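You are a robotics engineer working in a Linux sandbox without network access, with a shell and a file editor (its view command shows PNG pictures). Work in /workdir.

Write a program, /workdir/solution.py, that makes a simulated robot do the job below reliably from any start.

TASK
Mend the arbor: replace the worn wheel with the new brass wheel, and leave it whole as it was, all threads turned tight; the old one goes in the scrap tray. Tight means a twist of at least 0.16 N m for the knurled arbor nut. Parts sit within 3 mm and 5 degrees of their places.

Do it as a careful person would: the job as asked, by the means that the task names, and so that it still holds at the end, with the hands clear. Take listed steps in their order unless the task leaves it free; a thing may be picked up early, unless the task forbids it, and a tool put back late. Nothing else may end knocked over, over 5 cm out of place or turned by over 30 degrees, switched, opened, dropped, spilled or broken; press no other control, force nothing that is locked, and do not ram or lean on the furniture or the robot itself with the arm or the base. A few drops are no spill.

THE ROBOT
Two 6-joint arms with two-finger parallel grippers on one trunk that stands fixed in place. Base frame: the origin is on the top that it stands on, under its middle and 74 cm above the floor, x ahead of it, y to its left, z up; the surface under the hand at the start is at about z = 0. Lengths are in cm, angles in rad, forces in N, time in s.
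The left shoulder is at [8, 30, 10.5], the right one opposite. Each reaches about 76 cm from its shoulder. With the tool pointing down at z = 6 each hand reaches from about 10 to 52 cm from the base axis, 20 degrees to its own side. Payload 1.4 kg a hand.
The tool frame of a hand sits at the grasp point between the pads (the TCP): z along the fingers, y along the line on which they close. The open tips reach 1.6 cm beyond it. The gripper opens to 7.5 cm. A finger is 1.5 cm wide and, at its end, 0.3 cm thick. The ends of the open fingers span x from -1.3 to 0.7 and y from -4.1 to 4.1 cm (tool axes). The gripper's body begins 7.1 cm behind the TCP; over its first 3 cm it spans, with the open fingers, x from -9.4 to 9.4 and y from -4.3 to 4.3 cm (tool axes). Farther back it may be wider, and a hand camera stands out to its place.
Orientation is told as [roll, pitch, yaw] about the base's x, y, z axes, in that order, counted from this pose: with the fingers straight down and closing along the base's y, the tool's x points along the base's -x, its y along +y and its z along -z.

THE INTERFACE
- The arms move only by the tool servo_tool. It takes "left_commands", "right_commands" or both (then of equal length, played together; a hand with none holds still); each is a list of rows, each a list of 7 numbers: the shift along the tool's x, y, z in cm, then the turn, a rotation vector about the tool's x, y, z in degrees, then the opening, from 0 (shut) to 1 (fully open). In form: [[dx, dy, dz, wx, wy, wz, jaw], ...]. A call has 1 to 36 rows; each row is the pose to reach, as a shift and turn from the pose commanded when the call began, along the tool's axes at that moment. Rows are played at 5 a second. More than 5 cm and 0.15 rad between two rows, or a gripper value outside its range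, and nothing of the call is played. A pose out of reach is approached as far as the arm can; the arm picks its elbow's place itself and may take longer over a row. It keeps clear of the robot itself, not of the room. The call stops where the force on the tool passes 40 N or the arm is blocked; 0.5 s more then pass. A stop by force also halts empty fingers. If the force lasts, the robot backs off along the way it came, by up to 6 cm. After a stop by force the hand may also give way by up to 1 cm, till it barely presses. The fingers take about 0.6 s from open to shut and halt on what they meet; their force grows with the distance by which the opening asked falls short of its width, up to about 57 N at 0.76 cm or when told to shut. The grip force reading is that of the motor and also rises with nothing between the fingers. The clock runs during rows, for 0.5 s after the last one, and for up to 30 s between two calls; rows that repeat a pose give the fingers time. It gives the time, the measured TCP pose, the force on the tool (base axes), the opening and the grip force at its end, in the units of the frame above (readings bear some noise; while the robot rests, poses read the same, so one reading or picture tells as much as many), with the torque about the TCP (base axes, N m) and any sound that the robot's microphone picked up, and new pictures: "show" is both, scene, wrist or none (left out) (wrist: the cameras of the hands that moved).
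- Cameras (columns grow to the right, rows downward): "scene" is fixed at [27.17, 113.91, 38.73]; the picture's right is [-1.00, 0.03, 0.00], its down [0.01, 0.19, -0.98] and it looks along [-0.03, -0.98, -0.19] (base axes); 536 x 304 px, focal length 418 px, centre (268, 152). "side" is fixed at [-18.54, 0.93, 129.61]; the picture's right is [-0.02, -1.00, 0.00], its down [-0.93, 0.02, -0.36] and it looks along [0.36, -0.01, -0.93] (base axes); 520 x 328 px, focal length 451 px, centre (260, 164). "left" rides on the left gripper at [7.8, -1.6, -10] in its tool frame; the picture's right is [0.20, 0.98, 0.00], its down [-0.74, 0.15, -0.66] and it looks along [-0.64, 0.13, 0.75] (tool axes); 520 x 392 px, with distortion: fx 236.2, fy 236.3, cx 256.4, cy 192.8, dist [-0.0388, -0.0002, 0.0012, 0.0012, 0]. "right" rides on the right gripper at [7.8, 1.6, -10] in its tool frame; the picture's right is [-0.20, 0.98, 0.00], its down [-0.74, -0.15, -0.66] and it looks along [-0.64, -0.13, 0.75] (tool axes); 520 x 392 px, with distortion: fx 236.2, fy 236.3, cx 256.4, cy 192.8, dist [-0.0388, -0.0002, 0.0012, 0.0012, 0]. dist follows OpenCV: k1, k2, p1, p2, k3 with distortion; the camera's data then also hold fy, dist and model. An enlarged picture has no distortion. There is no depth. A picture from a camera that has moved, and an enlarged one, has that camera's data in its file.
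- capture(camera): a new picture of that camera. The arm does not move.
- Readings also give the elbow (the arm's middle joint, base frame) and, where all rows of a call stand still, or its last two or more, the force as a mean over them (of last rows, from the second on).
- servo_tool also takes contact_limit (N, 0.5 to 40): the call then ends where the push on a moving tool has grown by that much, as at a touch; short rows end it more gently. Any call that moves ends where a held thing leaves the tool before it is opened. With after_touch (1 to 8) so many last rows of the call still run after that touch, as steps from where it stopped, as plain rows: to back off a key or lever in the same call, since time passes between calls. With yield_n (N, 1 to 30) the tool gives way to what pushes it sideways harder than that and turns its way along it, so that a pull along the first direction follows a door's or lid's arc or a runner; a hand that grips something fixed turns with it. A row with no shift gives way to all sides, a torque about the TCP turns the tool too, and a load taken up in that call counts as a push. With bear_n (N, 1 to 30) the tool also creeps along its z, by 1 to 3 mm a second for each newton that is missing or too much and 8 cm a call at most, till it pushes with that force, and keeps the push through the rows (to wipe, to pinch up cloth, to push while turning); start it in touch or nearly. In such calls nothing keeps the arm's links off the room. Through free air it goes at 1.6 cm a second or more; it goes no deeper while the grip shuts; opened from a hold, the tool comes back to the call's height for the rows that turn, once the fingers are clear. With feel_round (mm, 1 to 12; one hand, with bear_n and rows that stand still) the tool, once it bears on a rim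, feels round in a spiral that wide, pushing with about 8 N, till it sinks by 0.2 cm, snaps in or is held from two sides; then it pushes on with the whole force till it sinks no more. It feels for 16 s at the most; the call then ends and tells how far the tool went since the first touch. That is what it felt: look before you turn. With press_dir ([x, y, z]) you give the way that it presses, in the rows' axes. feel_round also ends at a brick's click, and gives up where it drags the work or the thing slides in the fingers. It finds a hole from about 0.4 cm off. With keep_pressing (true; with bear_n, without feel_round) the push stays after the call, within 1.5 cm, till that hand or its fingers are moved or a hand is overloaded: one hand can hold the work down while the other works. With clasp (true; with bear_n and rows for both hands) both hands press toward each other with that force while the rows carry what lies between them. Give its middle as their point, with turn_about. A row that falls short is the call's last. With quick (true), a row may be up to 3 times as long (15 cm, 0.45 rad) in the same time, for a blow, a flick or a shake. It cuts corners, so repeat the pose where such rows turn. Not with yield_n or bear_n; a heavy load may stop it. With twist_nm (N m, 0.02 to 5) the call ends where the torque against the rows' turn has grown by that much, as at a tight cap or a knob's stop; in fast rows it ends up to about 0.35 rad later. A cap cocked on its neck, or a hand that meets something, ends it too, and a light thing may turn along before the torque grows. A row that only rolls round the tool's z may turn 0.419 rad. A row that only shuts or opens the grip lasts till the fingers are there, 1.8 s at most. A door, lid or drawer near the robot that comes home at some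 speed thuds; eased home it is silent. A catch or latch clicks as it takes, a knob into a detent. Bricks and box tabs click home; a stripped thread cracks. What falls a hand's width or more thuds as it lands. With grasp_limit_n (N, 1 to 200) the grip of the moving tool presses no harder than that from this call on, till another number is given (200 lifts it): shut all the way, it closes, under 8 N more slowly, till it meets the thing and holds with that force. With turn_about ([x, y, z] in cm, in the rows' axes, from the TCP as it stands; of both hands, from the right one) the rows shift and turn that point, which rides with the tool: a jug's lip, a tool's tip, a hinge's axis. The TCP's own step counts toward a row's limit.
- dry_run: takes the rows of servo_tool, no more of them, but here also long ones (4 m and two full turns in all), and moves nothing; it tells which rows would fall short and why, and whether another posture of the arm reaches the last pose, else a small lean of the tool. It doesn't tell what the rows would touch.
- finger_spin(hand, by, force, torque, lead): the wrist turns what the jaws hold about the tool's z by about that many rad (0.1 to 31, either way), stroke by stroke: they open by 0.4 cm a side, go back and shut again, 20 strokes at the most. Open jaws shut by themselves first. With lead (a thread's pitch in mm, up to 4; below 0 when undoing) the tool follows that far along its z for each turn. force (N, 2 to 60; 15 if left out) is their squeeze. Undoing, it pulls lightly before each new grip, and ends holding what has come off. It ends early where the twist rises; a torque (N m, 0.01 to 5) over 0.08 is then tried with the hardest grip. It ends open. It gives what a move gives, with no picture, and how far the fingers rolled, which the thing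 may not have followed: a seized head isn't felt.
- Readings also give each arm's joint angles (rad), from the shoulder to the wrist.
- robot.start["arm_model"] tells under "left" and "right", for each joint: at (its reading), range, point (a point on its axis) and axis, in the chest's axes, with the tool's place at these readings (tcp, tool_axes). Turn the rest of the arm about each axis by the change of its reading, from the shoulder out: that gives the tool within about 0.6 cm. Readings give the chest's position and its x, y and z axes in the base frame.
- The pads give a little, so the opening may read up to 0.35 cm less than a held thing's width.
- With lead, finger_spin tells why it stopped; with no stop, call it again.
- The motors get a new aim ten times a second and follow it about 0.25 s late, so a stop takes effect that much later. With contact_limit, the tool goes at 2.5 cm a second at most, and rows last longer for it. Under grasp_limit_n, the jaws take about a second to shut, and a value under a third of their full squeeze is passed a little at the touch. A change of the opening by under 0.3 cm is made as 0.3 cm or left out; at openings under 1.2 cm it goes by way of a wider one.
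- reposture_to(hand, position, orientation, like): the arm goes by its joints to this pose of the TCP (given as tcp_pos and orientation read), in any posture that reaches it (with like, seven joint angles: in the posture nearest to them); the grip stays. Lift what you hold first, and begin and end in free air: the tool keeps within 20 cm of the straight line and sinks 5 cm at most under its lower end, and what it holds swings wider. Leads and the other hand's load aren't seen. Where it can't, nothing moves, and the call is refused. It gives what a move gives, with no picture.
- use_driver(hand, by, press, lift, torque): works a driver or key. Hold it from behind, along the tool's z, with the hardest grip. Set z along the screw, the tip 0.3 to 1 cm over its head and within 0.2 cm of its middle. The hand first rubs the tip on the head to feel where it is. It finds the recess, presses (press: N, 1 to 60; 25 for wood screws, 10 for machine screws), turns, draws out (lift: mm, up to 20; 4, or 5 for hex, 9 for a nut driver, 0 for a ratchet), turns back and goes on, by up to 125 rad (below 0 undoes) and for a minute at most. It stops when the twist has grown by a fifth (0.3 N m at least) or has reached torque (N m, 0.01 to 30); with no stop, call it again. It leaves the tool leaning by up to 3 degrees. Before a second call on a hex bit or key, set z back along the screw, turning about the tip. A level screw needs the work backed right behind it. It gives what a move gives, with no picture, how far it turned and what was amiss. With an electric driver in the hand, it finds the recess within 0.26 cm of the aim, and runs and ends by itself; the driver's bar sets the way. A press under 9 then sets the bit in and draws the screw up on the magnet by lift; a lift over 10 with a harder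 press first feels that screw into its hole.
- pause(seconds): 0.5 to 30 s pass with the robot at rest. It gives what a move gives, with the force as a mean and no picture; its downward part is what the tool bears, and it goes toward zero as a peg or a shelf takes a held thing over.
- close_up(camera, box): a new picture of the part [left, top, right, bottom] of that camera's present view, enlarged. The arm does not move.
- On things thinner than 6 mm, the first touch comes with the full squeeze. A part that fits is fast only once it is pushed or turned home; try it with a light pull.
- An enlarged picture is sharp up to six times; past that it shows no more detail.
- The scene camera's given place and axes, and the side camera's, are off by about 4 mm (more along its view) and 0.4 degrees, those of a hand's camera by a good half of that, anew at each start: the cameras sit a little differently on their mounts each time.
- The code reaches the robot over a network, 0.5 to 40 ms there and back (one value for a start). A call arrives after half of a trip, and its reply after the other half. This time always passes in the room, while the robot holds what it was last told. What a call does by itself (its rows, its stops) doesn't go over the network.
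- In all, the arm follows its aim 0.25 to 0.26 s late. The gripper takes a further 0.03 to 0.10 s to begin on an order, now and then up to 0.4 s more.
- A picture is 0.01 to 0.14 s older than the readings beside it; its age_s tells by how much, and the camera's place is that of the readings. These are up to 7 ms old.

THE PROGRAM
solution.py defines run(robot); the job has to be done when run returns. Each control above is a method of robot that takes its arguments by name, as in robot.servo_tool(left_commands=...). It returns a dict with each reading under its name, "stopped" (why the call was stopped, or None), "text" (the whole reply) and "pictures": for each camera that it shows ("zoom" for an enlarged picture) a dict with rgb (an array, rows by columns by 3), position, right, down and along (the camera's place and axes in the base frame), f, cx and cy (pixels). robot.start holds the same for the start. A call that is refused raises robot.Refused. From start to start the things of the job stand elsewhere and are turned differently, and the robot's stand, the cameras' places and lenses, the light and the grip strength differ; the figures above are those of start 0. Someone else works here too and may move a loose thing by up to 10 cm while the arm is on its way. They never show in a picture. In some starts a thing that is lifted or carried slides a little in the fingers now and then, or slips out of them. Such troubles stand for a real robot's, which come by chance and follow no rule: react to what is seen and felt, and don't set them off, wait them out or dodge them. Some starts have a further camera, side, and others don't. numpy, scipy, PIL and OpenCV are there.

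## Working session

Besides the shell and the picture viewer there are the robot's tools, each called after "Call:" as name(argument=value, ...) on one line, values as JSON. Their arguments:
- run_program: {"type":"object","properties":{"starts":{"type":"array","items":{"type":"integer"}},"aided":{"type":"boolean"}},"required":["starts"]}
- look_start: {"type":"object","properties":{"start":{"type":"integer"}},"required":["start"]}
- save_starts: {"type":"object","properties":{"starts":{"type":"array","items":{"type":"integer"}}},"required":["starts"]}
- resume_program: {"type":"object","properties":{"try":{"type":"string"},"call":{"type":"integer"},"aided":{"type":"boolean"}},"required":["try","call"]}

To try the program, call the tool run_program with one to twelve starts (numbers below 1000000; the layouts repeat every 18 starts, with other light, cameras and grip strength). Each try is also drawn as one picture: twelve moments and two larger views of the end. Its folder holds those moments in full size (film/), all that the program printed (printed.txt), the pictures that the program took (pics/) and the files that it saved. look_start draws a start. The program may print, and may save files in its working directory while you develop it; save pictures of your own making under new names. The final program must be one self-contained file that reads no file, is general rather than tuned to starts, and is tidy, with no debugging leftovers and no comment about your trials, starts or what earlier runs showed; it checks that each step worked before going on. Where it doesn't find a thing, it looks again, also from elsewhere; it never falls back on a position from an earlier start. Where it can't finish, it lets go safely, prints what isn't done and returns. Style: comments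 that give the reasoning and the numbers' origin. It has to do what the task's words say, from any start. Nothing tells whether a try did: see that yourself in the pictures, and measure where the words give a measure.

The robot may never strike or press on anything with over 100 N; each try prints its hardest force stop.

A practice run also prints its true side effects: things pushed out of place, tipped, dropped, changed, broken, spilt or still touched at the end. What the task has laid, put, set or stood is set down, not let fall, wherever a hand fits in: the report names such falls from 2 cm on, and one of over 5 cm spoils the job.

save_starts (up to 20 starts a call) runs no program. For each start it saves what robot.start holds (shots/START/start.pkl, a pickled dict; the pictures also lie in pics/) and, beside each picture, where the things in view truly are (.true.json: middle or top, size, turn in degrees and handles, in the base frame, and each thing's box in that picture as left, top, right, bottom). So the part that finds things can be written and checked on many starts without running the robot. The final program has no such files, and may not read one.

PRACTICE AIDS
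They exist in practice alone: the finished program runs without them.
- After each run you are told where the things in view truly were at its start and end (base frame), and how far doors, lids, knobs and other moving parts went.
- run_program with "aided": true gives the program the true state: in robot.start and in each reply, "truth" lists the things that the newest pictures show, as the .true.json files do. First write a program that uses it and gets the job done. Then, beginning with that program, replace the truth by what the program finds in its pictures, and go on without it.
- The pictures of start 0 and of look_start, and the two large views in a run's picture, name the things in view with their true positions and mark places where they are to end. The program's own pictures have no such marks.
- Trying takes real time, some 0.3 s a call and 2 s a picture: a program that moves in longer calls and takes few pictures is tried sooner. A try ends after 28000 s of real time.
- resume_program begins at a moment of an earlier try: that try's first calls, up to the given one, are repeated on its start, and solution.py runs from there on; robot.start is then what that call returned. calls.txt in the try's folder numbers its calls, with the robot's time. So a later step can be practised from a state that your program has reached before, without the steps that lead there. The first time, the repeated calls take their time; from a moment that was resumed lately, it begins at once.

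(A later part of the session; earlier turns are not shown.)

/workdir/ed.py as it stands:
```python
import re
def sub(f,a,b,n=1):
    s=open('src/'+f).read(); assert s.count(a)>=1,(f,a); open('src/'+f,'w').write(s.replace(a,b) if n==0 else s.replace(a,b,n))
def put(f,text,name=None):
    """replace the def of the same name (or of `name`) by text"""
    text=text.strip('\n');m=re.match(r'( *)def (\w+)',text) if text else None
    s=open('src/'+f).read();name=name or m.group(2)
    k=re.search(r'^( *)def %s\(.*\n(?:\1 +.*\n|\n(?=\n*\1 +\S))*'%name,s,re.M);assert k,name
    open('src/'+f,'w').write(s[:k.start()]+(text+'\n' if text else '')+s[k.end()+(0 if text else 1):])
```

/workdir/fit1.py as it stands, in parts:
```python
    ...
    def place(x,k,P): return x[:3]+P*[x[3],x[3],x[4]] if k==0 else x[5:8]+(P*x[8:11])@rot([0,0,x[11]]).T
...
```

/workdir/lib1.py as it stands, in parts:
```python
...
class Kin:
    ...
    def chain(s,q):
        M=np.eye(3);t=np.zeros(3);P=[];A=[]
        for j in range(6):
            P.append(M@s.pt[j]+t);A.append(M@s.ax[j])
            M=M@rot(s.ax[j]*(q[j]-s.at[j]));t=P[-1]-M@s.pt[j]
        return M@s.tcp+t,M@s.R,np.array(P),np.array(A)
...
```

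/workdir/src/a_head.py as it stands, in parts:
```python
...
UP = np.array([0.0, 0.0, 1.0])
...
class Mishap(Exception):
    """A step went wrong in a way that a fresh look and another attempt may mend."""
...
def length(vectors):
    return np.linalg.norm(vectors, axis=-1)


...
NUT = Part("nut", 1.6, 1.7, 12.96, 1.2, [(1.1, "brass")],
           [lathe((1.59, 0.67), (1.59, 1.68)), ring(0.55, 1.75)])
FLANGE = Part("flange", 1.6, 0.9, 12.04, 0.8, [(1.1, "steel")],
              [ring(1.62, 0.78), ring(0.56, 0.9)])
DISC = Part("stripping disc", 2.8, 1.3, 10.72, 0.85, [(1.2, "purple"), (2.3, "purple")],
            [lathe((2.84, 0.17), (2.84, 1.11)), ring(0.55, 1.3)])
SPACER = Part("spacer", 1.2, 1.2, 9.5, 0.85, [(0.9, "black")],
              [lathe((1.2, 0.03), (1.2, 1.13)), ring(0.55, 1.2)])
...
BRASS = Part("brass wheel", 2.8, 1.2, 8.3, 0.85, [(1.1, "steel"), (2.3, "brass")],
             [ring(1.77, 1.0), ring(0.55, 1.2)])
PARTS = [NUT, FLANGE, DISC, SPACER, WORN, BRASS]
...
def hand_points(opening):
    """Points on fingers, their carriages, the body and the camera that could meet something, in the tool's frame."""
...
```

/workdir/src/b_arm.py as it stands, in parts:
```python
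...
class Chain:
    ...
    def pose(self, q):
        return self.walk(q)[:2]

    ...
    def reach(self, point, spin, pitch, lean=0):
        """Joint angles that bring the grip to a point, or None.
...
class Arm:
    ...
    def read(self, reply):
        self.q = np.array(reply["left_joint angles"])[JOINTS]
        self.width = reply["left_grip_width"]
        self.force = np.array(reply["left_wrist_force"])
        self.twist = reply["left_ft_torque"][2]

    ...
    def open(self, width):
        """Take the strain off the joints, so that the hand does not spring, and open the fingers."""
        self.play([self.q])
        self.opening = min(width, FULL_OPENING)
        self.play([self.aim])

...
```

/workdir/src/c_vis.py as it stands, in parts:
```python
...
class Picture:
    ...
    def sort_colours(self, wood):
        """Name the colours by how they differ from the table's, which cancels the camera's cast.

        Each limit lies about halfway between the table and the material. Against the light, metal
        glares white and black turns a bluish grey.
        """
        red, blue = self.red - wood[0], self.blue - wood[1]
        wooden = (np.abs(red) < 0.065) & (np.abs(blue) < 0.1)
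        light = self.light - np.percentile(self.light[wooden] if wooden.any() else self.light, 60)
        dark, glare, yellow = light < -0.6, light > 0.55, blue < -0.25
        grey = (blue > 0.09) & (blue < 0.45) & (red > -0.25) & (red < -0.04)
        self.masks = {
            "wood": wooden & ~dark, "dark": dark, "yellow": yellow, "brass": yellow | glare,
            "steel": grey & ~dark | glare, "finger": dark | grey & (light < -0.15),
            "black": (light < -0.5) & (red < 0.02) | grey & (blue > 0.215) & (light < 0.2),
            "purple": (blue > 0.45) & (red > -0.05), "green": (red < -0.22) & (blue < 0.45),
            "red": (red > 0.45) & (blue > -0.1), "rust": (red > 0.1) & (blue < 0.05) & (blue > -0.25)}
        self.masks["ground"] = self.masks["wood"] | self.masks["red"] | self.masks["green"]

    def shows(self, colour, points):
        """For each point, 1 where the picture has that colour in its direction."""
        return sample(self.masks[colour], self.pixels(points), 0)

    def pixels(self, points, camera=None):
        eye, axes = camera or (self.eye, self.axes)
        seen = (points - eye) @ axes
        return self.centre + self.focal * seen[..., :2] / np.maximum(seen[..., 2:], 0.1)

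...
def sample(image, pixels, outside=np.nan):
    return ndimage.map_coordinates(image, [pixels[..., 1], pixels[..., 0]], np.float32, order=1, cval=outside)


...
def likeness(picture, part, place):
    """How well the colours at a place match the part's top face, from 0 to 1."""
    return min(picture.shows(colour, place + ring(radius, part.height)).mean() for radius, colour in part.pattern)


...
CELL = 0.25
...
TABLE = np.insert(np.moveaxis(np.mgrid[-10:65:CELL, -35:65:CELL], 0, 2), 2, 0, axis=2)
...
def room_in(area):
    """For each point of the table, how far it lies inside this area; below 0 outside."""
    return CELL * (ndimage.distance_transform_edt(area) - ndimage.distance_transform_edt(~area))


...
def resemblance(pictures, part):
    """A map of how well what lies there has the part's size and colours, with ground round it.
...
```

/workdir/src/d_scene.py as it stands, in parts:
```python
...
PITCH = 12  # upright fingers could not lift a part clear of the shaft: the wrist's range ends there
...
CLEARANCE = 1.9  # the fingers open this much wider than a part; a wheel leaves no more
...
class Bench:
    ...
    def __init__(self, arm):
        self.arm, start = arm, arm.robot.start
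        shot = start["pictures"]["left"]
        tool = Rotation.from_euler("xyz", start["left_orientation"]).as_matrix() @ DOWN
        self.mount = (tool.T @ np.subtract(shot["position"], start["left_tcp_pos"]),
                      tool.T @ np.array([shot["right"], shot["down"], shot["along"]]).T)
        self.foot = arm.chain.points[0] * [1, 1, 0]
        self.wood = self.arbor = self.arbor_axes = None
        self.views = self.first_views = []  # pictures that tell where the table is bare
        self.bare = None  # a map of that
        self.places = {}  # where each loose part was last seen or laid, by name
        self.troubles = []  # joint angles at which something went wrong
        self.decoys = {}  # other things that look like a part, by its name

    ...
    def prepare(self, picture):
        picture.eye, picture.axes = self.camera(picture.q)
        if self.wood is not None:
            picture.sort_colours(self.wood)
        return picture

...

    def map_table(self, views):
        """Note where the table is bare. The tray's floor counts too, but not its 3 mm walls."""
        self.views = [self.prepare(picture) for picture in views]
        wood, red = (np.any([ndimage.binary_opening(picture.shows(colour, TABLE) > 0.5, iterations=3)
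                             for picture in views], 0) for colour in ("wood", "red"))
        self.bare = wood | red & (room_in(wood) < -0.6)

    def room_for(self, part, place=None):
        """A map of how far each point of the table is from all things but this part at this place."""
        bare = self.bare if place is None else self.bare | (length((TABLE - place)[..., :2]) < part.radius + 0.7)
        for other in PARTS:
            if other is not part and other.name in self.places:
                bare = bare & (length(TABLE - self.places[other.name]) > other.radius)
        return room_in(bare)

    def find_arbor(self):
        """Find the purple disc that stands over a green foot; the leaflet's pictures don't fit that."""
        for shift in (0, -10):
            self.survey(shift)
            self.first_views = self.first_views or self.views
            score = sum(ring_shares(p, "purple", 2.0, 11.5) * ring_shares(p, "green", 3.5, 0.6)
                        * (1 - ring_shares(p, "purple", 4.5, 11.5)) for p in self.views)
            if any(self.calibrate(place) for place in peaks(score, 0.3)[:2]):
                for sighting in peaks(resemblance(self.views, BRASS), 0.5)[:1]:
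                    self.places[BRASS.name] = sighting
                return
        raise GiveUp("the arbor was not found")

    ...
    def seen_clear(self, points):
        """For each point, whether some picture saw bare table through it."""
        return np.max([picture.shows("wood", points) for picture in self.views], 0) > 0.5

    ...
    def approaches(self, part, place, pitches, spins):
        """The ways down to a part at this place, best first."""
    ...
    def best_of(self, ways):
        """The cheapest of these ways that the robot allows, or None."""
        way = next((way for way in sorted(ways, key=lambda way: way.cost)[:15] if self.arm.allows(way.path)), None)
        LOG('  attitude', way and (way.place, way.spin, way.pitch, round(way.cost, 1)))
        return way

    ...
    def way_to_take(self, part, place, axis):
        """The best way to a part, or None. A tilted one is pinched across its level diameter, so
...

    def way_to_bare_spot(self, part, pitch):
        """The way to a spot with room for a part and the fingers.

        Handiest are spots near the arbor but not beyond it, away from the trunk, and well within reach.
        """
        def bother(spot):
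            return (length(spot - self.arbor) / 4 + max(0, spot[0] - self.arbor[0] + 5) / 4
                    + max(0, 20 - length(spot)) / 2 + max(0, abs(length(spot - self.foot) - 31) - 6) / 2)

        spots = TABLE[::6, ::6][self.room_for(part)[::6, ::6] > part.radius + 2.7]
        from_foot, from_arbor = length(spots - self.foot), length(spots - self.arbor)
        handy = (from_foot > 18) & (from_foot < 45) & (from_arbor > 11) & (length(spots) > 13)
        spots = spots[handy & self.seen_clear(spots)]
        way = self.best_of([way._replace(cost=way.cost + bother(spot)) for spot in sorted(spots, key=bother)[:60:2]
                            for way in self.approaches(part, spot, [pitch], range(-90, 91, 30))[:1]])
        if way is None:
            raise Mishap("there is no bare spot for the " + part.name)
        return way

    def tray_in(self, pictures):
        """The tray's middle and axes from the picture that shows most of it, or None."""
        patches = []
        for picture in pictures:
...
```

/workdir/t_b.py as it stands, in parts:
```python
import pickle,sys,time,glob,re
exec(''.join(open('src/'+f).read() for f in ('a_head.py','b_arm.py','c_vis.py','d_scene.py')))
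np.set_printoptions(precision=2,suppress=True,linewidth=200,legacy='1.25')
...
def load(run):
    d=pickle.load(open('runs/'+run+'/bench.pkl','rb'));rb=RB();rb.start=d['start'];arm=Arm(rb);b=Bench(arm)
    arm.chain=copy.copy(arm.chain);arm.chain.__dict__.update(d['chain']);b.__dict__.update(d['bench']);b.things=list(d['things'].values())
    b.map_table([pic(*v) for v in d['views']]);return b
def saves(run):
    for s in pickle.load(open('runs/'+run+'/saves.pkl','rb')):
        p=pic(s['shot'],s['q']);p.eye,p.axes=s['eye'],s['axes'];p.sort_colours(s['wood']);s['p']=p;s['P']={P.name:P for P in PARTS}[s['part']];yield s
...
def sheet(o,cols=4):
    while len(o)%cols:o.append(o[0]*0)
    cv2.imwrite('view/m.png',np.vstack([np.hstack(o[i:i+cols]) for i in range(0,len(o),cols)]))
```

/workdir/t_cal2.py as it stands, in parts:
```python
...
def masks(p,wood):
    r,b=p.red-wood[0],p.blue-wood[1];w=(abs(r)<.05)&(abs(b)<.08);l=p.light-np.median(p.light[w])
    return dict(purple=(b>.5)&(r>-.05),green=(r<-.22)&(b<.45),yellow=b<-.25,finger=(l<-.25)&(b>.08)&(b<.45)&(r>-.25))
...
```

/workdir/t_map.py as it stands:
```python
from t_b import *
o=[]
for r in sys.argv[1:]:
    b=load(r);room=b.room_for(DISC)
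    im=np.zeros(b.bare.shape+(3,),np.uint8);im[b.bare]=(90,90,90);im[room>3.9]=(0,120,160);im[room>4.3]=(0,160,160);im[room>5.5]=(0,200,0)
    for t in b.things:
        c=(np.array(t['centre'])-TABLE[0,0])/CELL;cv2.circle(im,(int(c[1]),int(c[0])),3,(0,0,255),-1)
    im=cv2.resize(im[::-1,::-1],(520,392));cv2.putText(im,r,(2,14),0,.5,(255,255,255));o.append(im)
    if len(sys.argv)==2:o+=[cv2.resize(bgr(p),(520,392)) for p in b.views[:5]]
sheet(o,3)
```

View /workdir/view/m.png

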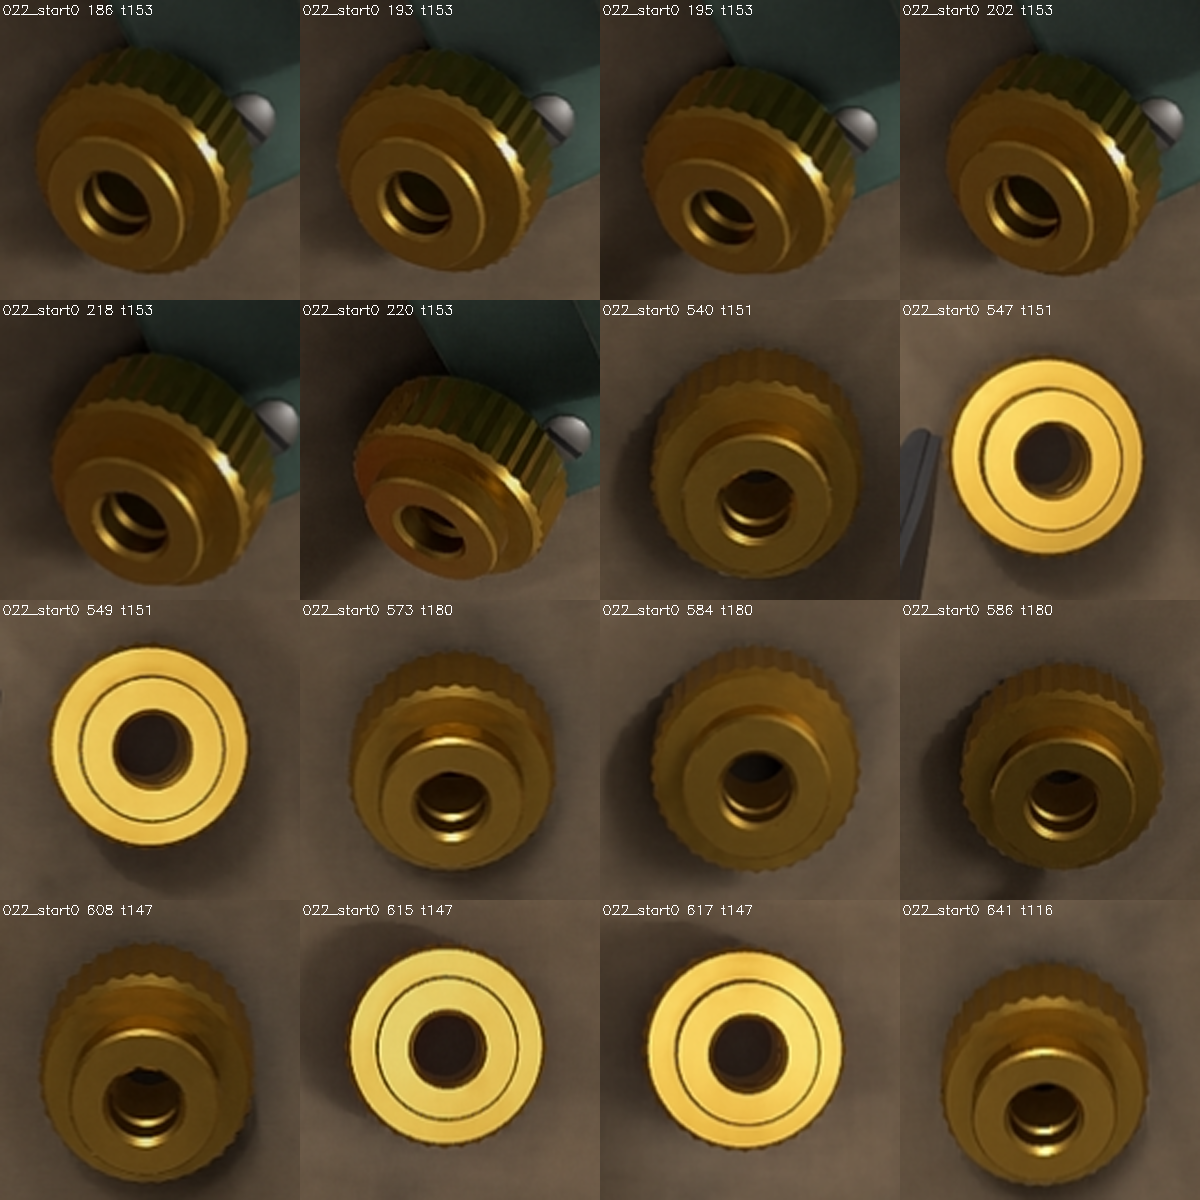

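View /workdir/runs/023_start27/film.png

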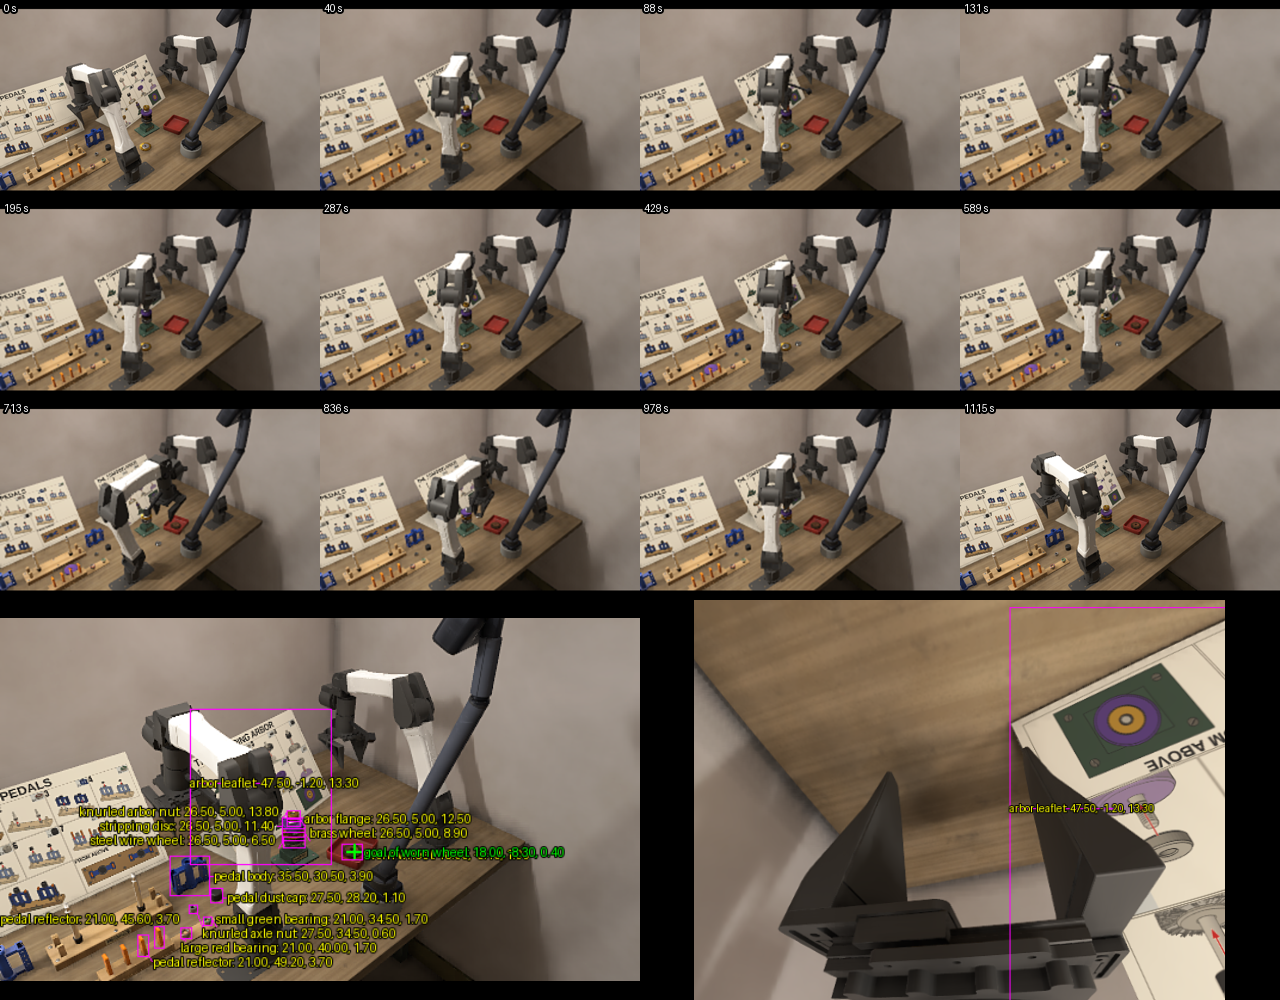

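```bash
cd /workdir && sed -i "s/    for t in b.things:/    for t in [t for t in b.things if 'centre' in t]:/" t_map.py && python3 t_map.py 023_start27
```

```text
(no output)
```

View /workdir/view/m.png

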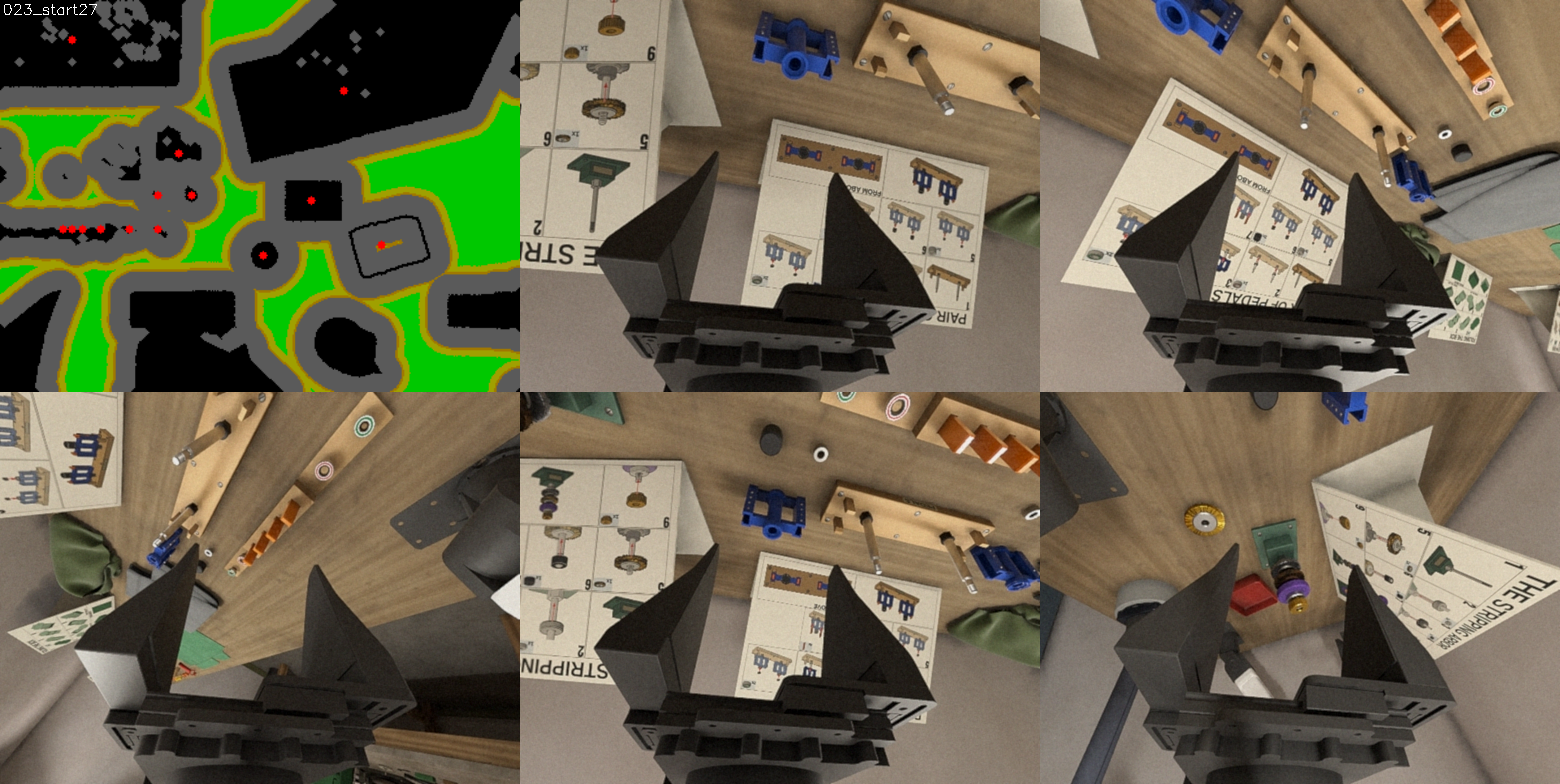

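```bash
cd /workdir && cat > t_map2.py <<'E'
from t_b import *
o=[]
for r in sys.argv[1:]:
    b=load(r);S=0;N=0
    for p in b.views:
        w=ndimage.binary_opening(p.shows('wood',TABLE)>.5,iterations=3);l=p.light-np.percentile(p.light[p.masks['wood']],60)
        S=S+w*(sample(l,p.pixels(TABLE),0)>.2);N=N+w
    m=S/np.maximum(N,1)
    im=cv2.applyColorMap((m*255).clip(0,255).astype(np.uint8),cv2.COLORMAP_JET);im[N==0]=0
    im=cv2.resize(im[::-1,::-1],(320,240));cv2.putText(im,r,(2,14),0,.5,(255,255,255));o.append(im)
sheet(o,4)
E
python3 t_map2.py $(cd runs; ls -d 023* 022_start{0,3,5,9,12} | grep -v start20)
```

```text
(no output)
```

View /workdir/view/m.png

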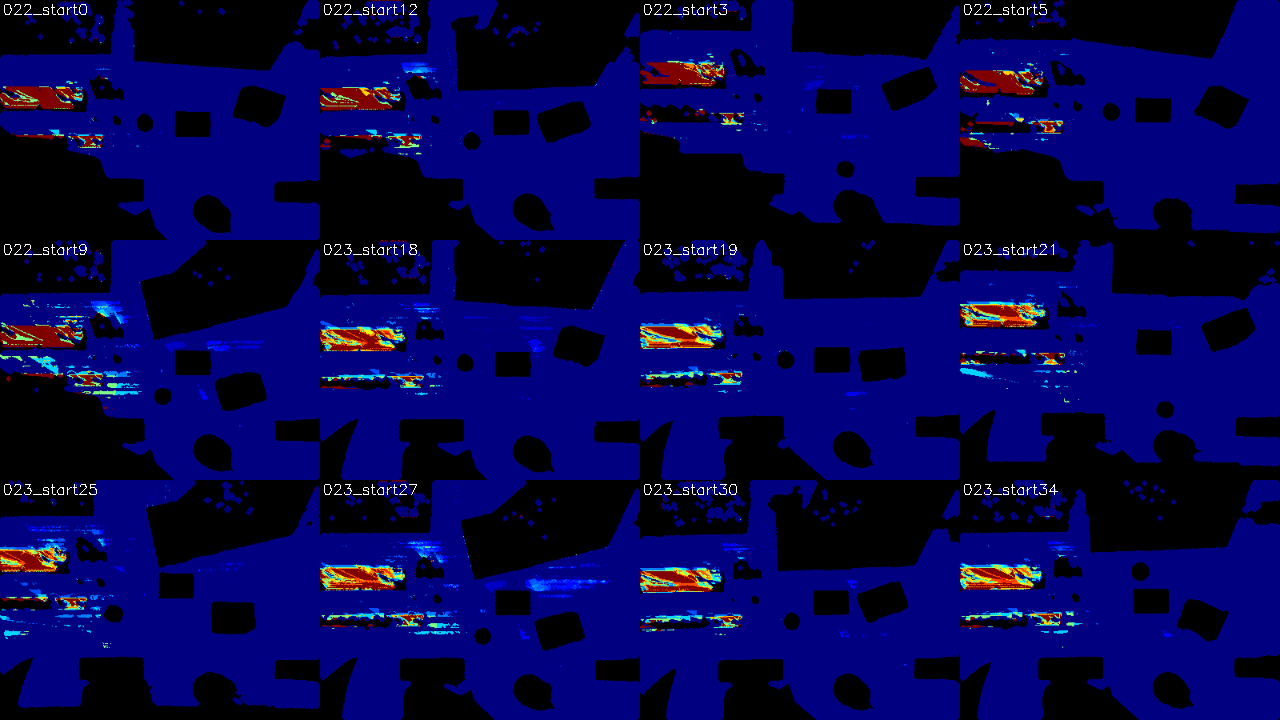

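```bash
cd /workdir && grep -E "==|push|pull" runs/023_start30/log.txt | cut -c1-120; grep -c tighten runs/023_start*/log.txt; grep -E "down|tighten" runs/023_start30/log.txt | cut -c1-110 | awk 'NR<20 || NR%6==0'
```

```text
0/0s == find nut 
49/71s == take off nut {'brass wheel': array([20.5 , 17.25,  0.  ])}
126/277s   pull 0.54 [-3.   3.5 -4.1]
139/299s == take off flange 
163/337s == take off stripping disc 
189/380s == take off spacer 
214/424s == scrap worn wheel 
243/467s == put on brass wheel 
268/504s   push [0. 0. 0.] 1.08 [ 2.9 -3.   2.6] T[ 0.   0.  13.2] y-130 t2
279/518s == put on spacer 
301/550s   push [0. 0. 0.] 0.12 [ 2.1 -1.4  9.2] T[-0.2  0.2 14.4] y-92 t1
309/559s   push [0. 0. 0.] 1.07 [ 3.4 -4.2  2.2] T[ 0.   0.1 13.2] y-93 t0
319/571s == put on stripping disc 
343/605s   push [0. 0. 0.] 1.18 [ 3.4 -3.7  2.3] T[ 0.    0.   13.05] y-103 t2
352/615s == put on flange 
376/648s   push [0. 0. 0.] 1.17 [ 3.4 -4.3  2. ] T[ 0.    0.   13.05] y-103 t1
384/657s == screw on and tighten nut 
406/689s   push [0. 0. 0.] 0.21 [ 1.  -1.5 10.8] T[-0.2   0.3  14.35] y37 t0
416/699s   push [0. 0. 0.] 0.54 [ 3.  -2.6  5.2] T[ 0.    0.   13.85] y38 t0
runs/023_start18/log.txt:6
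runs/023_start19/log.txt:6
runs/023_start21/log.txt:6
runs/023_start25/log.txt:15
runs/023_start27/log.txt:6
runs/023_start30/log.txt:111
runs/023_start34/log.txt:6
384/657s == screw on and tighten nut 
420/711s   down 0 0.06 [-3.5  4.7 -0.4] 3.04 [-84.05  13.22] T[26.5   5.   13.85] y-124 t0
425/727s   down 1 0.05 [-2.7  3.3 -0.2] 3.1 [-83.87  12.44] T[26.5   5.   13.75] y66 t0
430/742s   down 2 0.03 [-3.2  4.3  0. ] 3.1 [-83.7   12.46] T[26.5   5.   13.65] y-102 t0
435/753s   down 3 -0.07 [ 1.1 -0.9  2.4] 3.04 [68.44 11.89] T[26.5   5.   13.65] y-119 t0
443/762s    tighten 19.0 0.08 [ 0.2  0.4 -0.1] T[26.5   5.   13.65] y-118 t0
444/763s    tighten 18.2 0.1 [-1.1 -0.4  1. ] T[26.5   5.   13.65] y-119 t0
445/764s    tighten 17.4 0.06 [-0.6  0.  -0.1] T[26.5   5.   13.65] y-119 t0
446/765s    tighten 16.6 0.08 [-0.7  0.1 -1.2] T[26.5   5.   13.65] y-120 t0
447/765s    tighten 15.8 0.08 [-1.7  1.  -0.5] T[26.5   5.   13.65] y-121 t0
448/766s    tighten 15.0 0.07 [-1.3  0.1  0.1] T[26.5   5.   13.65] y-122 t0
449/767s    tighten 14.2 0.08 [-2.1 -0.1  0. ] T[26.5   5.   13.65] y-123 t0
450/768s    tighten 13.4 0.06 [-1.8  0.9  0.8] T[26.5   5.   13.65] y-123 t0
451/768s    tighten 12.6 0.09 [-0.2 -0.1 -0.3] T[26.5   5.   13.65] y-124 t0
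452/769s    tighten 11.8 0.08 [-1.3  0.9  0.5] T[26.5   5.   13.65] y-125 t0
453/770s    tighten 11.0 0.07 [-0.4  1.4  0. ] T[26.5   5.   13.65] y-126 t0
454/771s    tighten 10.2 0.08 [ 0.1 -0.2  0.5] T[26.5   5.   13.65] y-126 t0
455/771s    tighten 9.4 0.09 [ 0.6 -0.7  0.3] T[26.5   5.   13.65] y-127 t0
456/772s    tighten 8.6 0.09 [ 1.4 -1.7  1.1] T[26.5   5.   13.65] y-128 t0
461/776s    tighten 4.6 0.1 [ 1.5 -1.8  0. ] T[26.5   5.   13.65] y-132 t0
467/780s    tighten -0.2 0.11 [ 1.1 -2.1  0.3] T[26.5   5.   13.65] y-137 t0
473/785s    tighten -5.0 0.07 [ 1.5 -0.8  0.4] T[26.5   5.   13.65] y-142 t0
479/789s    tighten -9.8 0.08 [ 0.7 -2.   2.5] T[26.5   5.   13.65] y-146 t0
485/794s    tighten -14.6 0.09 [ 0.3 -1.6  3.2] T[26.5   5.   13.65] y-151 t0
491/799s    tighten -19.4 0.09 [ 0.7 -0.7  1.6] T[26.5   5.   13.65] y-156 t0
526/893s   down 9 0.07 [-1.4  3.3  0. ] 3.07 [-83.75  12.03] T[26.5   5.   13.25] y-92 t0
551/945s    tighten 17.4 0.08 [-1.5  0.1  0.1] T[26.5   5.   13.05] y-80 t0
557/950s    tighten 12.6 0.06 [ 0.9 -1.6  0.6] T[26.5   5.   13.05] y-85 t0
563/954s    tighten 7.8 0.04 [-0.7 -0.1  0.6] T[26.5   5.   13.05] y-89 t0
569/959s    tighten 3.0 0.08 [ 1.  -3.2  0.5] T[26.5   5.   13.05] y-94 t0
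575/963s    tighten -1.8 0.07 [-0.4 -1.8  0.6] T[26.5   5.   13.05] y-99 t0
581/968s    tighten -6.6 0.07 [-0.2 -2.2  2.4] T[26.5   5.   13.05] y-104 t0
587/972s    tighten -11.4 0.12 [ 0.7 -0.7  1.7] T[26.5   5.   13.05] y-108 t0
593/977s    tighten -16.2 0.1 [ 0.2 -0.9  3.1] T[26.5   5.   13.05] y-113 t0
609/1007s   down 14 -0.32 [0.6 0.2 0.2] 3.04 [48.24 11.95] T[26.5   5.   12.95] y41 t0
622/1019s    tighten 15.0 0.37 [ 0.5 -2.5 -0.8] T[26.5   5.   12.95] y39 t0
628/1023s    tighten 10.2 0.51 [ 0.  -2.6  0.3] T[26.5   5.   12.95] y37 t0
```

```bash
cd /workdir && python3 - <<'E'
from ed import *
sub('c_vis.py','''"wood": wooden & ~dark, "dark": dark, "yellow": yellow, "brass": yellow | glare,''','''"wood": wooden & ~dark, "pale": light > 0.22, "dark": dark, "yellow": yellow, "brass": yellow | glare,''')
put('d_scene.py','''
    def map_table(self, views):
        """Note where the table is bare. The tray's floor counts too, but not its 3 mm walls.

        Wooden boards have the table's hue, but are a good third brighter where no shade falls on them.
        """
        self.views = [self.prepare(picture) for picture in views]
        wood, pale, red = (np.array([ndimage.binary_opening(picture.shows(colour, TABLE) > 0.5, iterations=3)
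                                     for picture in views]) for colour in ("wood", "pale", "red"))
        table = (wood & pale).sum(0) < 0.4 * wood.sum(0)
        self.bare = table | red.any(0) & (room_in(table) < -0.6)
''')
put('d_scene.py','''
    def way_to_bare_spot(self, part, pitch):
        """The way to a spot with room for a part and the fingers.

        Handiest are roomy spots near the arbor but not beyond it, away from the trunk, and well within
        reach. Small parts leave the best one to the large ones.
        """
        spots, room = TABLE[::6, ::6], self.room_for(part)[::6, ::6] - part.radius
        from_foot, from_arbor, from_trunk = length(spots - self.foot), length(spots - self.arbor), length(spots)
        drawbacks = [from_arbor / 3, 2 * (3.5 - room), (spots[..., 0] - self.arbor[0] + 5) / 4,
                     (20 - from_trunk) / 2, (np.abs(from_foot - 31) - 6) / 2]
        if part.radius < DISC.radius:
            drawbacks.append(2 * (DISC.radius + part.radius + 3 - length(spots - self.best_spot)))
        bother = np.clip(drawbacks, 0, None).sum(0)
        usable = (room > 1.6) & (from_foot > 16) & (from_foot < 45) & (from_arbor > 10) & (from_trunk > 13)
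        ranked = sorted(np.argwhere(usable & self.seen_clear(spots)), key=lambda cell: bother[tuple(cell)])
        way = self.best_of([way._replace(cost=way.cost + bother[row, column]) for row, column in ranked[:60:2]
                            for way in self.approaches(part, spots[row, column], [pitch], range(-90, 91, 30))[:1]])
        if way is None:
            raise Mishap("there is no bare spot for the " + part.name)
        return way
''')
sub('d_scene.py','''        self.bare = None  # a map of that
''','''        self.bare = None  # a map of that
        self.best_spot = None  # for laying down a large part
''')
sub('d_scene.py','''                    self.places[BRASS.name] = sighting
''','''                    self.places[BRASS.name] = sighting
                self.best_spot = self.way_to_bare_spot(DISC, PITCH).place
''')
E
cat > t_park.py <<'E'
from t_b import *
o=[]
for r in sys.argv[1:]:
    b=load(r);room=b.room_for(DISC);t0=time.time()
    im=np.zeros(b.bare.shape+(3,),np.uint8);im[b.bare]=(90,90,90);im[room>4.4]=(0,110,110);im[room>6.3]=(0,140,0)
    b.best_spot=b.way_to_bare_spot(DISC,12).place;out=[]
    def draw(P,w,col):
        c=(w.place-TABLE[0,0])/CELL;cv2.circle(im,(int(c[1]),int(c[0])),int(P.radius/CELL),col,-1)
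        tcp,tool=b.arm.chain.pose(w.path[3]);h=(tcp+hand_points(2*P.radius+CLEARANCE)@tool.T-TABLE[0,0])/CELL
        cv2.polylines(im,[cv2.convexHull(h[:,1::-1].astype(np.int32))],True,col)
        out.append('%s(%.0f,%.0f)s%d p%d c%.1f'%(P.name[:3],*w.place[:2],w.spin,w.pitch,w.cost))
    for P,col in ((NUT,(0,200,255)),(FLANGE,(255,255,255)),(DISC,(255,0,160)),(SPACER,(255,120,0))):
        w=b.way_to_bare_spot(P,12);b.places[P.name]=w.place;draw(P,w,col)
    w=b.way_to_take(BRASS,b.places[BRASS.name],UP);draw(BRASS,w,(0,0,255))
    print(r,*out,'%.0fs'%(time.time()-t0))
    im=cv2.resize(im[260:20:-1,400:80:-1],(320,240),interpolation=cv2.INTER_AREA);cv2.putText(im,r,(2,14),0,.5,(255,255,255));o.append(im)
sheet(o,4)
E
python3 t_park.py $(cd runs; ls -d 023* 022_start5 021_start{13,14,15,17} 020_start{4,6,8} 019_start{10,11} | grep -v start20)
```

```text
Traceback (most recent call last):
  File "/workdir/t_park.py", line 4, in <module>
    b=load(r);room=b.room_for(DISC);t0=time.time()
  File "/workdir/t_b.py", line 11, in load
    d=pickle.load(open('runs/'+run+'/bench.pkl','rb'));rb=RB();rb.start=d['start'];arm=Arm(rb);b=Bench(arm)
                  ~~~~^^^^^^^^^^^^^^^^^^^^^^^^^^^^^^^
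FileNotFoundError: [Errno 2] No such file or directory: 'runs/019_start10/bench.pkl'
```

View /workdir/view/m.png

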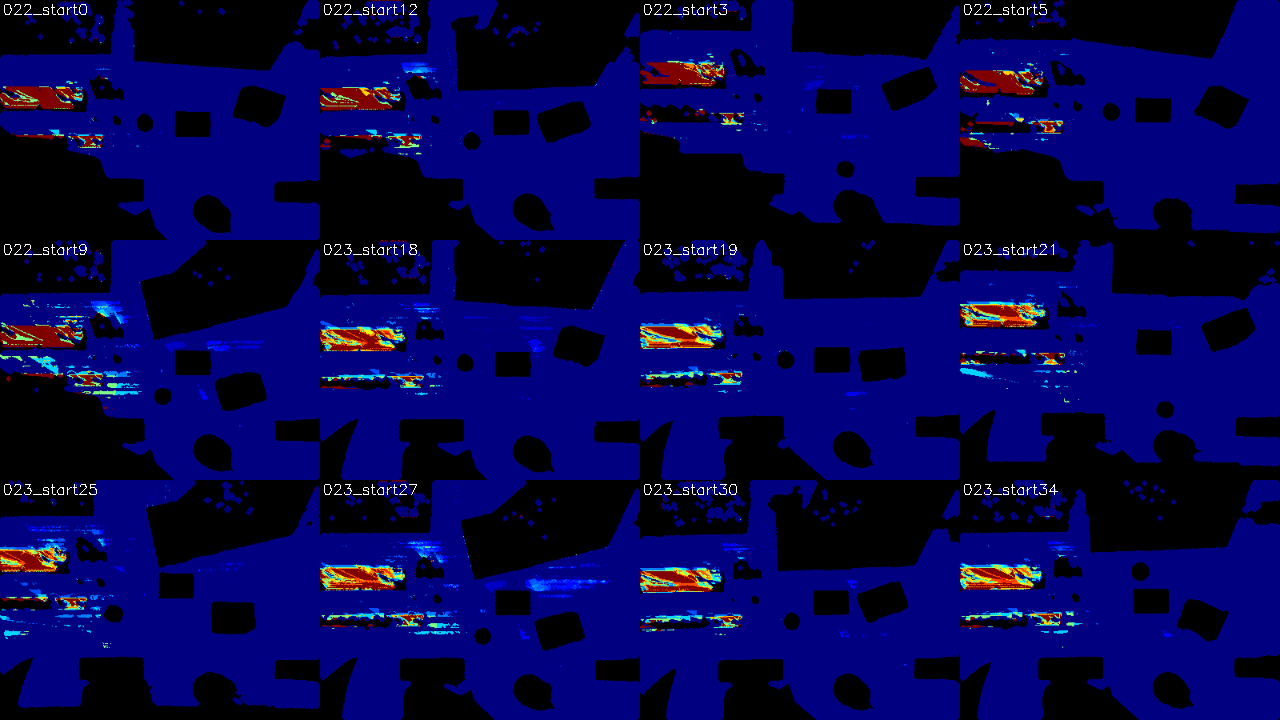

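```bash
cd /workdir && python3 t_park.py $(cd runs; ls -d 023* 022_start5 021_start{13,14,15,17} 020_start{4,6,8} | grep -v start20)
```

```text
Traceback (most recent call last):
  File "/workdir/t_park.py", line 4, in <module>
    b=load(r);room=b.room_for(DISC);t0=time.time()
  File "/workdir/t_b.py", line 11, in load
    d=pickle.load(open('runs/'+run+'/bench.pkl','rb'));rb=RB();rb.start=d['start'];arm=Arm(rb);b=Bench(arm)
                  ~~~~^^^^^^^^^^^^^^^^^^^^^^^^^^^^^^^
FileNotFoundError: [Errno 2] No such file or directory: 'runs/020_start4/bench.pkl'
```

```bash
cd /workdir && python3 t_park.py $(cd runs; ls -d 023* 022_start5 021_start{13,14,15,17} | grep -v start20)
```

```text
021_start13 nut(14,2)s0 p12 c7.0 fla(35,12)s-30 p12 c7.5 str(26,16)s60 p12 c6.2 spa(14,-4)s-30 p12 c8.4 bra(17,13)s75 p12 c14.5 23s
021_start14 nut(16,7)s-30 p12 c5.2 fla(22,16)s60 p12 c7.0 str(18,-6)s60 p12 c6.1 spa(16,1)s0 p12 c6.1 bra(30,17)s0 p12 c0.0 20s
021_start15 nut(30,22)s60 p12 c6.1 fla(20,-2)s-30 p12 c5.5 str(20,8)s-90 p12 c4.5 spa(18,-8)s0 p12 c8.7 bra(22,22)s-60 p12 c11.7 21s
021_start17 nut(29,20)s30 p12 c4.8 fla(20,13)s-60 p12 c5.9 str(20,6)s0 p12 c4.5 spa(29,-2)s0 p12 c6.5 bra(36,1)s30 p12 c2.0 20s
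022_start5 nut(22,10)s-60 p12 c4.1 fla(18,-6)s0 p12 c6.4 str(20,2)s-60 p12 c4.7 spa(16,8)s0 p12 c7.2 bra(30,18)s30 p12 c0.3 21s
023_start18 nut(18,-5)s0 p12 c4.6 fla(20,14)s60 p12 c6.5 str(16,7)s-30 p12 c5.5 spa(32,14)s0 p12 c6.6 bra(26,20)s0 p12 c0.0 23s
023_start19 nut(20,14)s-60 p12 c6.7 fla(34,14)s0 p12 c6.9 str(17,7)s-90 p12 c5.3 spa(17,-2)s-30 p12 c5.9 bra(27,20)s15 p12 c0.2 23s
023_start21 nut(23,8)s-60 p12 c4.2 fla(28,14)s60 p12 c4.5 str(23,-0)s0 p12 c4.3 spa(34,16)s30 p12 c5.8 bra(12,1)s-90 p26 c10.2 23s
023_start25 nut(29,20)s60 p12 c4.9 fla(23,18)s60 p12 c6.5 str(20,8)s-30 p12 c4.3 spa(35,24)s0 p12 c6.7 bra(23,29)s-30 p12 c0.3 22s
023_start27 nut(16,6)s0 p12 c5.4 fla(28,-6)s0 p12 c7.9 str(26,16)s30 p12 c6.2 spa(20,20)s60 p12 c10.4 bra(16,14)s-45 p12 c0.5 27s
023_start30 nut(17,-0)s-30 p12 c5.5 fla(29,22)s0 p12 c7.8 str(16,7)s-30 p12 c6.1 spa(28,16)s60 p12 c6.6 bra(20,17)s45 p12 c0.5 23s
023_start34 nut(26,16)s60 p12 c5.6 fla(18,14)s-60 p12 c7.4 str(16,7)s-30 p12 c5.8 spa(29,22)s0 p12 c7.7 bra(36,9)s105 p12 c10.8 22s
```

View /workdir/view/m.png

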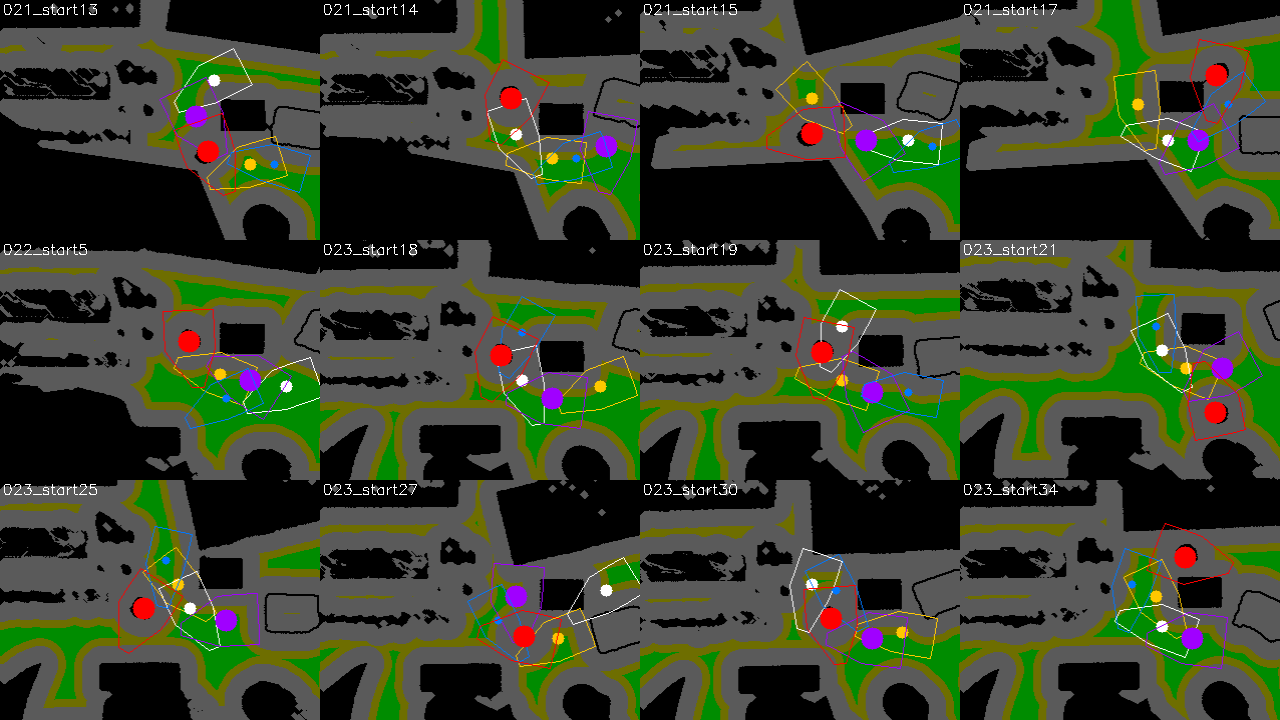

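```bash
cd /workdir && cat > t_marg.py <<'E'
from t_b import *
import collections
R=collections.defaultdict(list)
for r in sorted(sum([glob.glob('runs/%s_*'%x) for x in sys.argv[1:]],[])):
  try:S=list(saves(r[5:]))
  except FileNotFoundError:continue
  for s in S:
    P=s['P'];p=s['p']
    if s['tag']=='shaft':
        R['like',P.name].append((round(float(likeness(p,P,s['arbor']+P.seat*UP)),2),r[14:]))
        u=[likeness(p,o,s['arbor']+o.seat*UP) for o in PARTS if o.seat<P.seat]
        if u:R['under',P.name].append((-round(float(max(u)),2),r[14:]))
    if s['tag'] in('tray','table'):R[s['tag'],P.name].append((round(float(ndimage.gaussian_filter(resemblance([p],P),1).max()),2),r[14:]))
  t=open(r+'/log.txt').read()
  for m in re.finditer(r'bare ([\d.]+)',t):R['bare',''].append((round(float(m.group(1)),2),r[14:]))
  for m in re.finditer(r'held (.*?) in hand .*? at \[.*?\] \[(.*?)\] \[(.*?)\]',t):
      R['held',m.group(1)].append((round(np.array(m.group(3).split(),float).mean(),2),r[14:]));R['tilt',m.group(1)].append((-round(length(np.array(m.group(2).split(),float)),1),r[14:]))
  for m in re.finditer(r' cal \[.*?\] \[.*?\] \[.*?\] \[(.*?)\]',t):R['cal',''].append((np.array(m.group(1).split(),float)[:3].min(),r[14:]))
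  for m in re.finditer(r'  tray \[.*?\] \[array\(\[(.*?)\]\), array\(\[(.*?)\]\)\] (.*)',t):R['trayfit',''].append((max(float(m.group(1)),float(m.group(2))),r[14:]));R['trayarea',''].append((round(float(m.group(3))),r[14:]))
for k in sorted(R):print(*k,len(R[k]),'med',sorted(R[k])[len(R[k])//2][0],' '.join('%s@%s'%x for x in sorted(R[k])[:6]))
E
python3 t_marg.py 019 021 023
```

```text
bare  109 med 1.0 0.91@27 0.92@27 0.94@27 0.97@19 0.97@3 0.97@9
cal  26 med 0.63 0.59@3 0.59@3 0.6@17 0.61@17 0.61@7 0.62@10
held brass wheel 22 med 0.71 0.65@18 0.65@25 0.66@15 0.66@18 0.67@7 0.68@17
held flange 25 med 0.78 0.64@19 0.68@25 0.69@19 0.7@18 0.72@14 0.72@14
held nut 28 med 0.82 0.7@19 0.72@19 0.74@19 0.76@17 0.78@17 0.78@34
held spacer 16 med 0.74 0.66@30 0.66@34 0.68@17 0.68@34 0.69@30 0.69@30
held stripping disc 18 med 0.82 0.75@7 0.76@14 0.76@18 0.77@30 0.77@34 0.78@14
like brass wheel 25 med 0.84 0.01@3 0.02@3 0.82@11 0.82@27 0.83@10 0.83@12
like flange 48 med 0.98 0.96@14 0.96@16 0.96@19 0.96@21 0.96@34 0.97@11
like nut 55 med 1.0 1.0@10 1.0@10 1.0@11 1.0@11 1.0@12 1.0@12
like spacer 54 med 0.78 0.0@3 0.0@3 0.0@3 0.0@3 0.02@12 0.03@12
like stripping disc 49 med 0.84 0.0@27 0.0@27 0.83@12 0.83@27 0.83@34 0.83@7
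like worn wheel 25 med 0.83 0.73@9 0.74@12 0.74@25 0.77@12 0.77@12 0.79@15
table brass wheel 44 med 0.9 0.75@5 0.76@3 0.81@7 0.82@21 0.84@4 0.85@19
table flange 34 med 0.93 0.86@17 0.86@25 0.87@21 0.88@10 0.88@9 0.9@34
table nut 41 med 0.96 0.35@17 0.72@17 0.73@17 0.75@17 0.77@17 0.78@17
table spacer 44 med 0.91 0.8@21 0.8@5 0.81@5 0.81@5 0.82@25 0.83@21
table stripping disc 47 med 0.98 0.17@18 0.38@7 0.5@27 0.6@18 0.78@27 0.79@27
tilt brass wheel 22 med -0.7 -2.2@12 -1.7@18 -1.6@15 -1.5@17 -1.3@18 -1.1@15
tilt flange 25 med -1.1 -2.8@18 -2.7@18 -2.5@18 -2.3@14 -2.3@18 -2.0@18
tilt nut 28 med -1.7 -5.3@25 -3.1@19 -2.7@17 -2.5@30 -2.4@14 -2.4@17
tilt spacer 16 med -2.5 -3.8@14 -3.5@30 -3.4@30 -3.3@30 -3.0@13 -3.0@14
tilt stripping disc 18 med -1.1 -2.9@14 -2.6@14 -2.2@14 -1.8@14 -1.3@17 -1.3@21
tray worn wheel 24 med 0.93 0.79@5 0.84@21 0.85@12 0.87@15 0.88@25 0.88@9
trayarea  52 med 143 109@17 109@17 110@16 110@19 112@7 112@7
trayfit  52 med 0.55 0.27@10 0.3@30 0.31@15 0.31@5 0.32@5 0.35@5
under flange 48 med -0.12 -0.19@14 -0.19@8 -0.18@11 -0.18@3 -0.18@3 -0.18@4
under nut 55 med -0.14 -0.34@15 -0.2@8 -0.18@13 -0.18@14 -0.17@14 -0.17@15
under spacer 54 med -0.43 -0.9@3 -0.89@3 -0.89@3 -0.89@3 -0.83@12 -0.82@12
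under stripping disc 49 med -0.05 -0.77@27 -0.76@27 -0.11@8 -0.08@3 -0.07@10 -0.07@11
```

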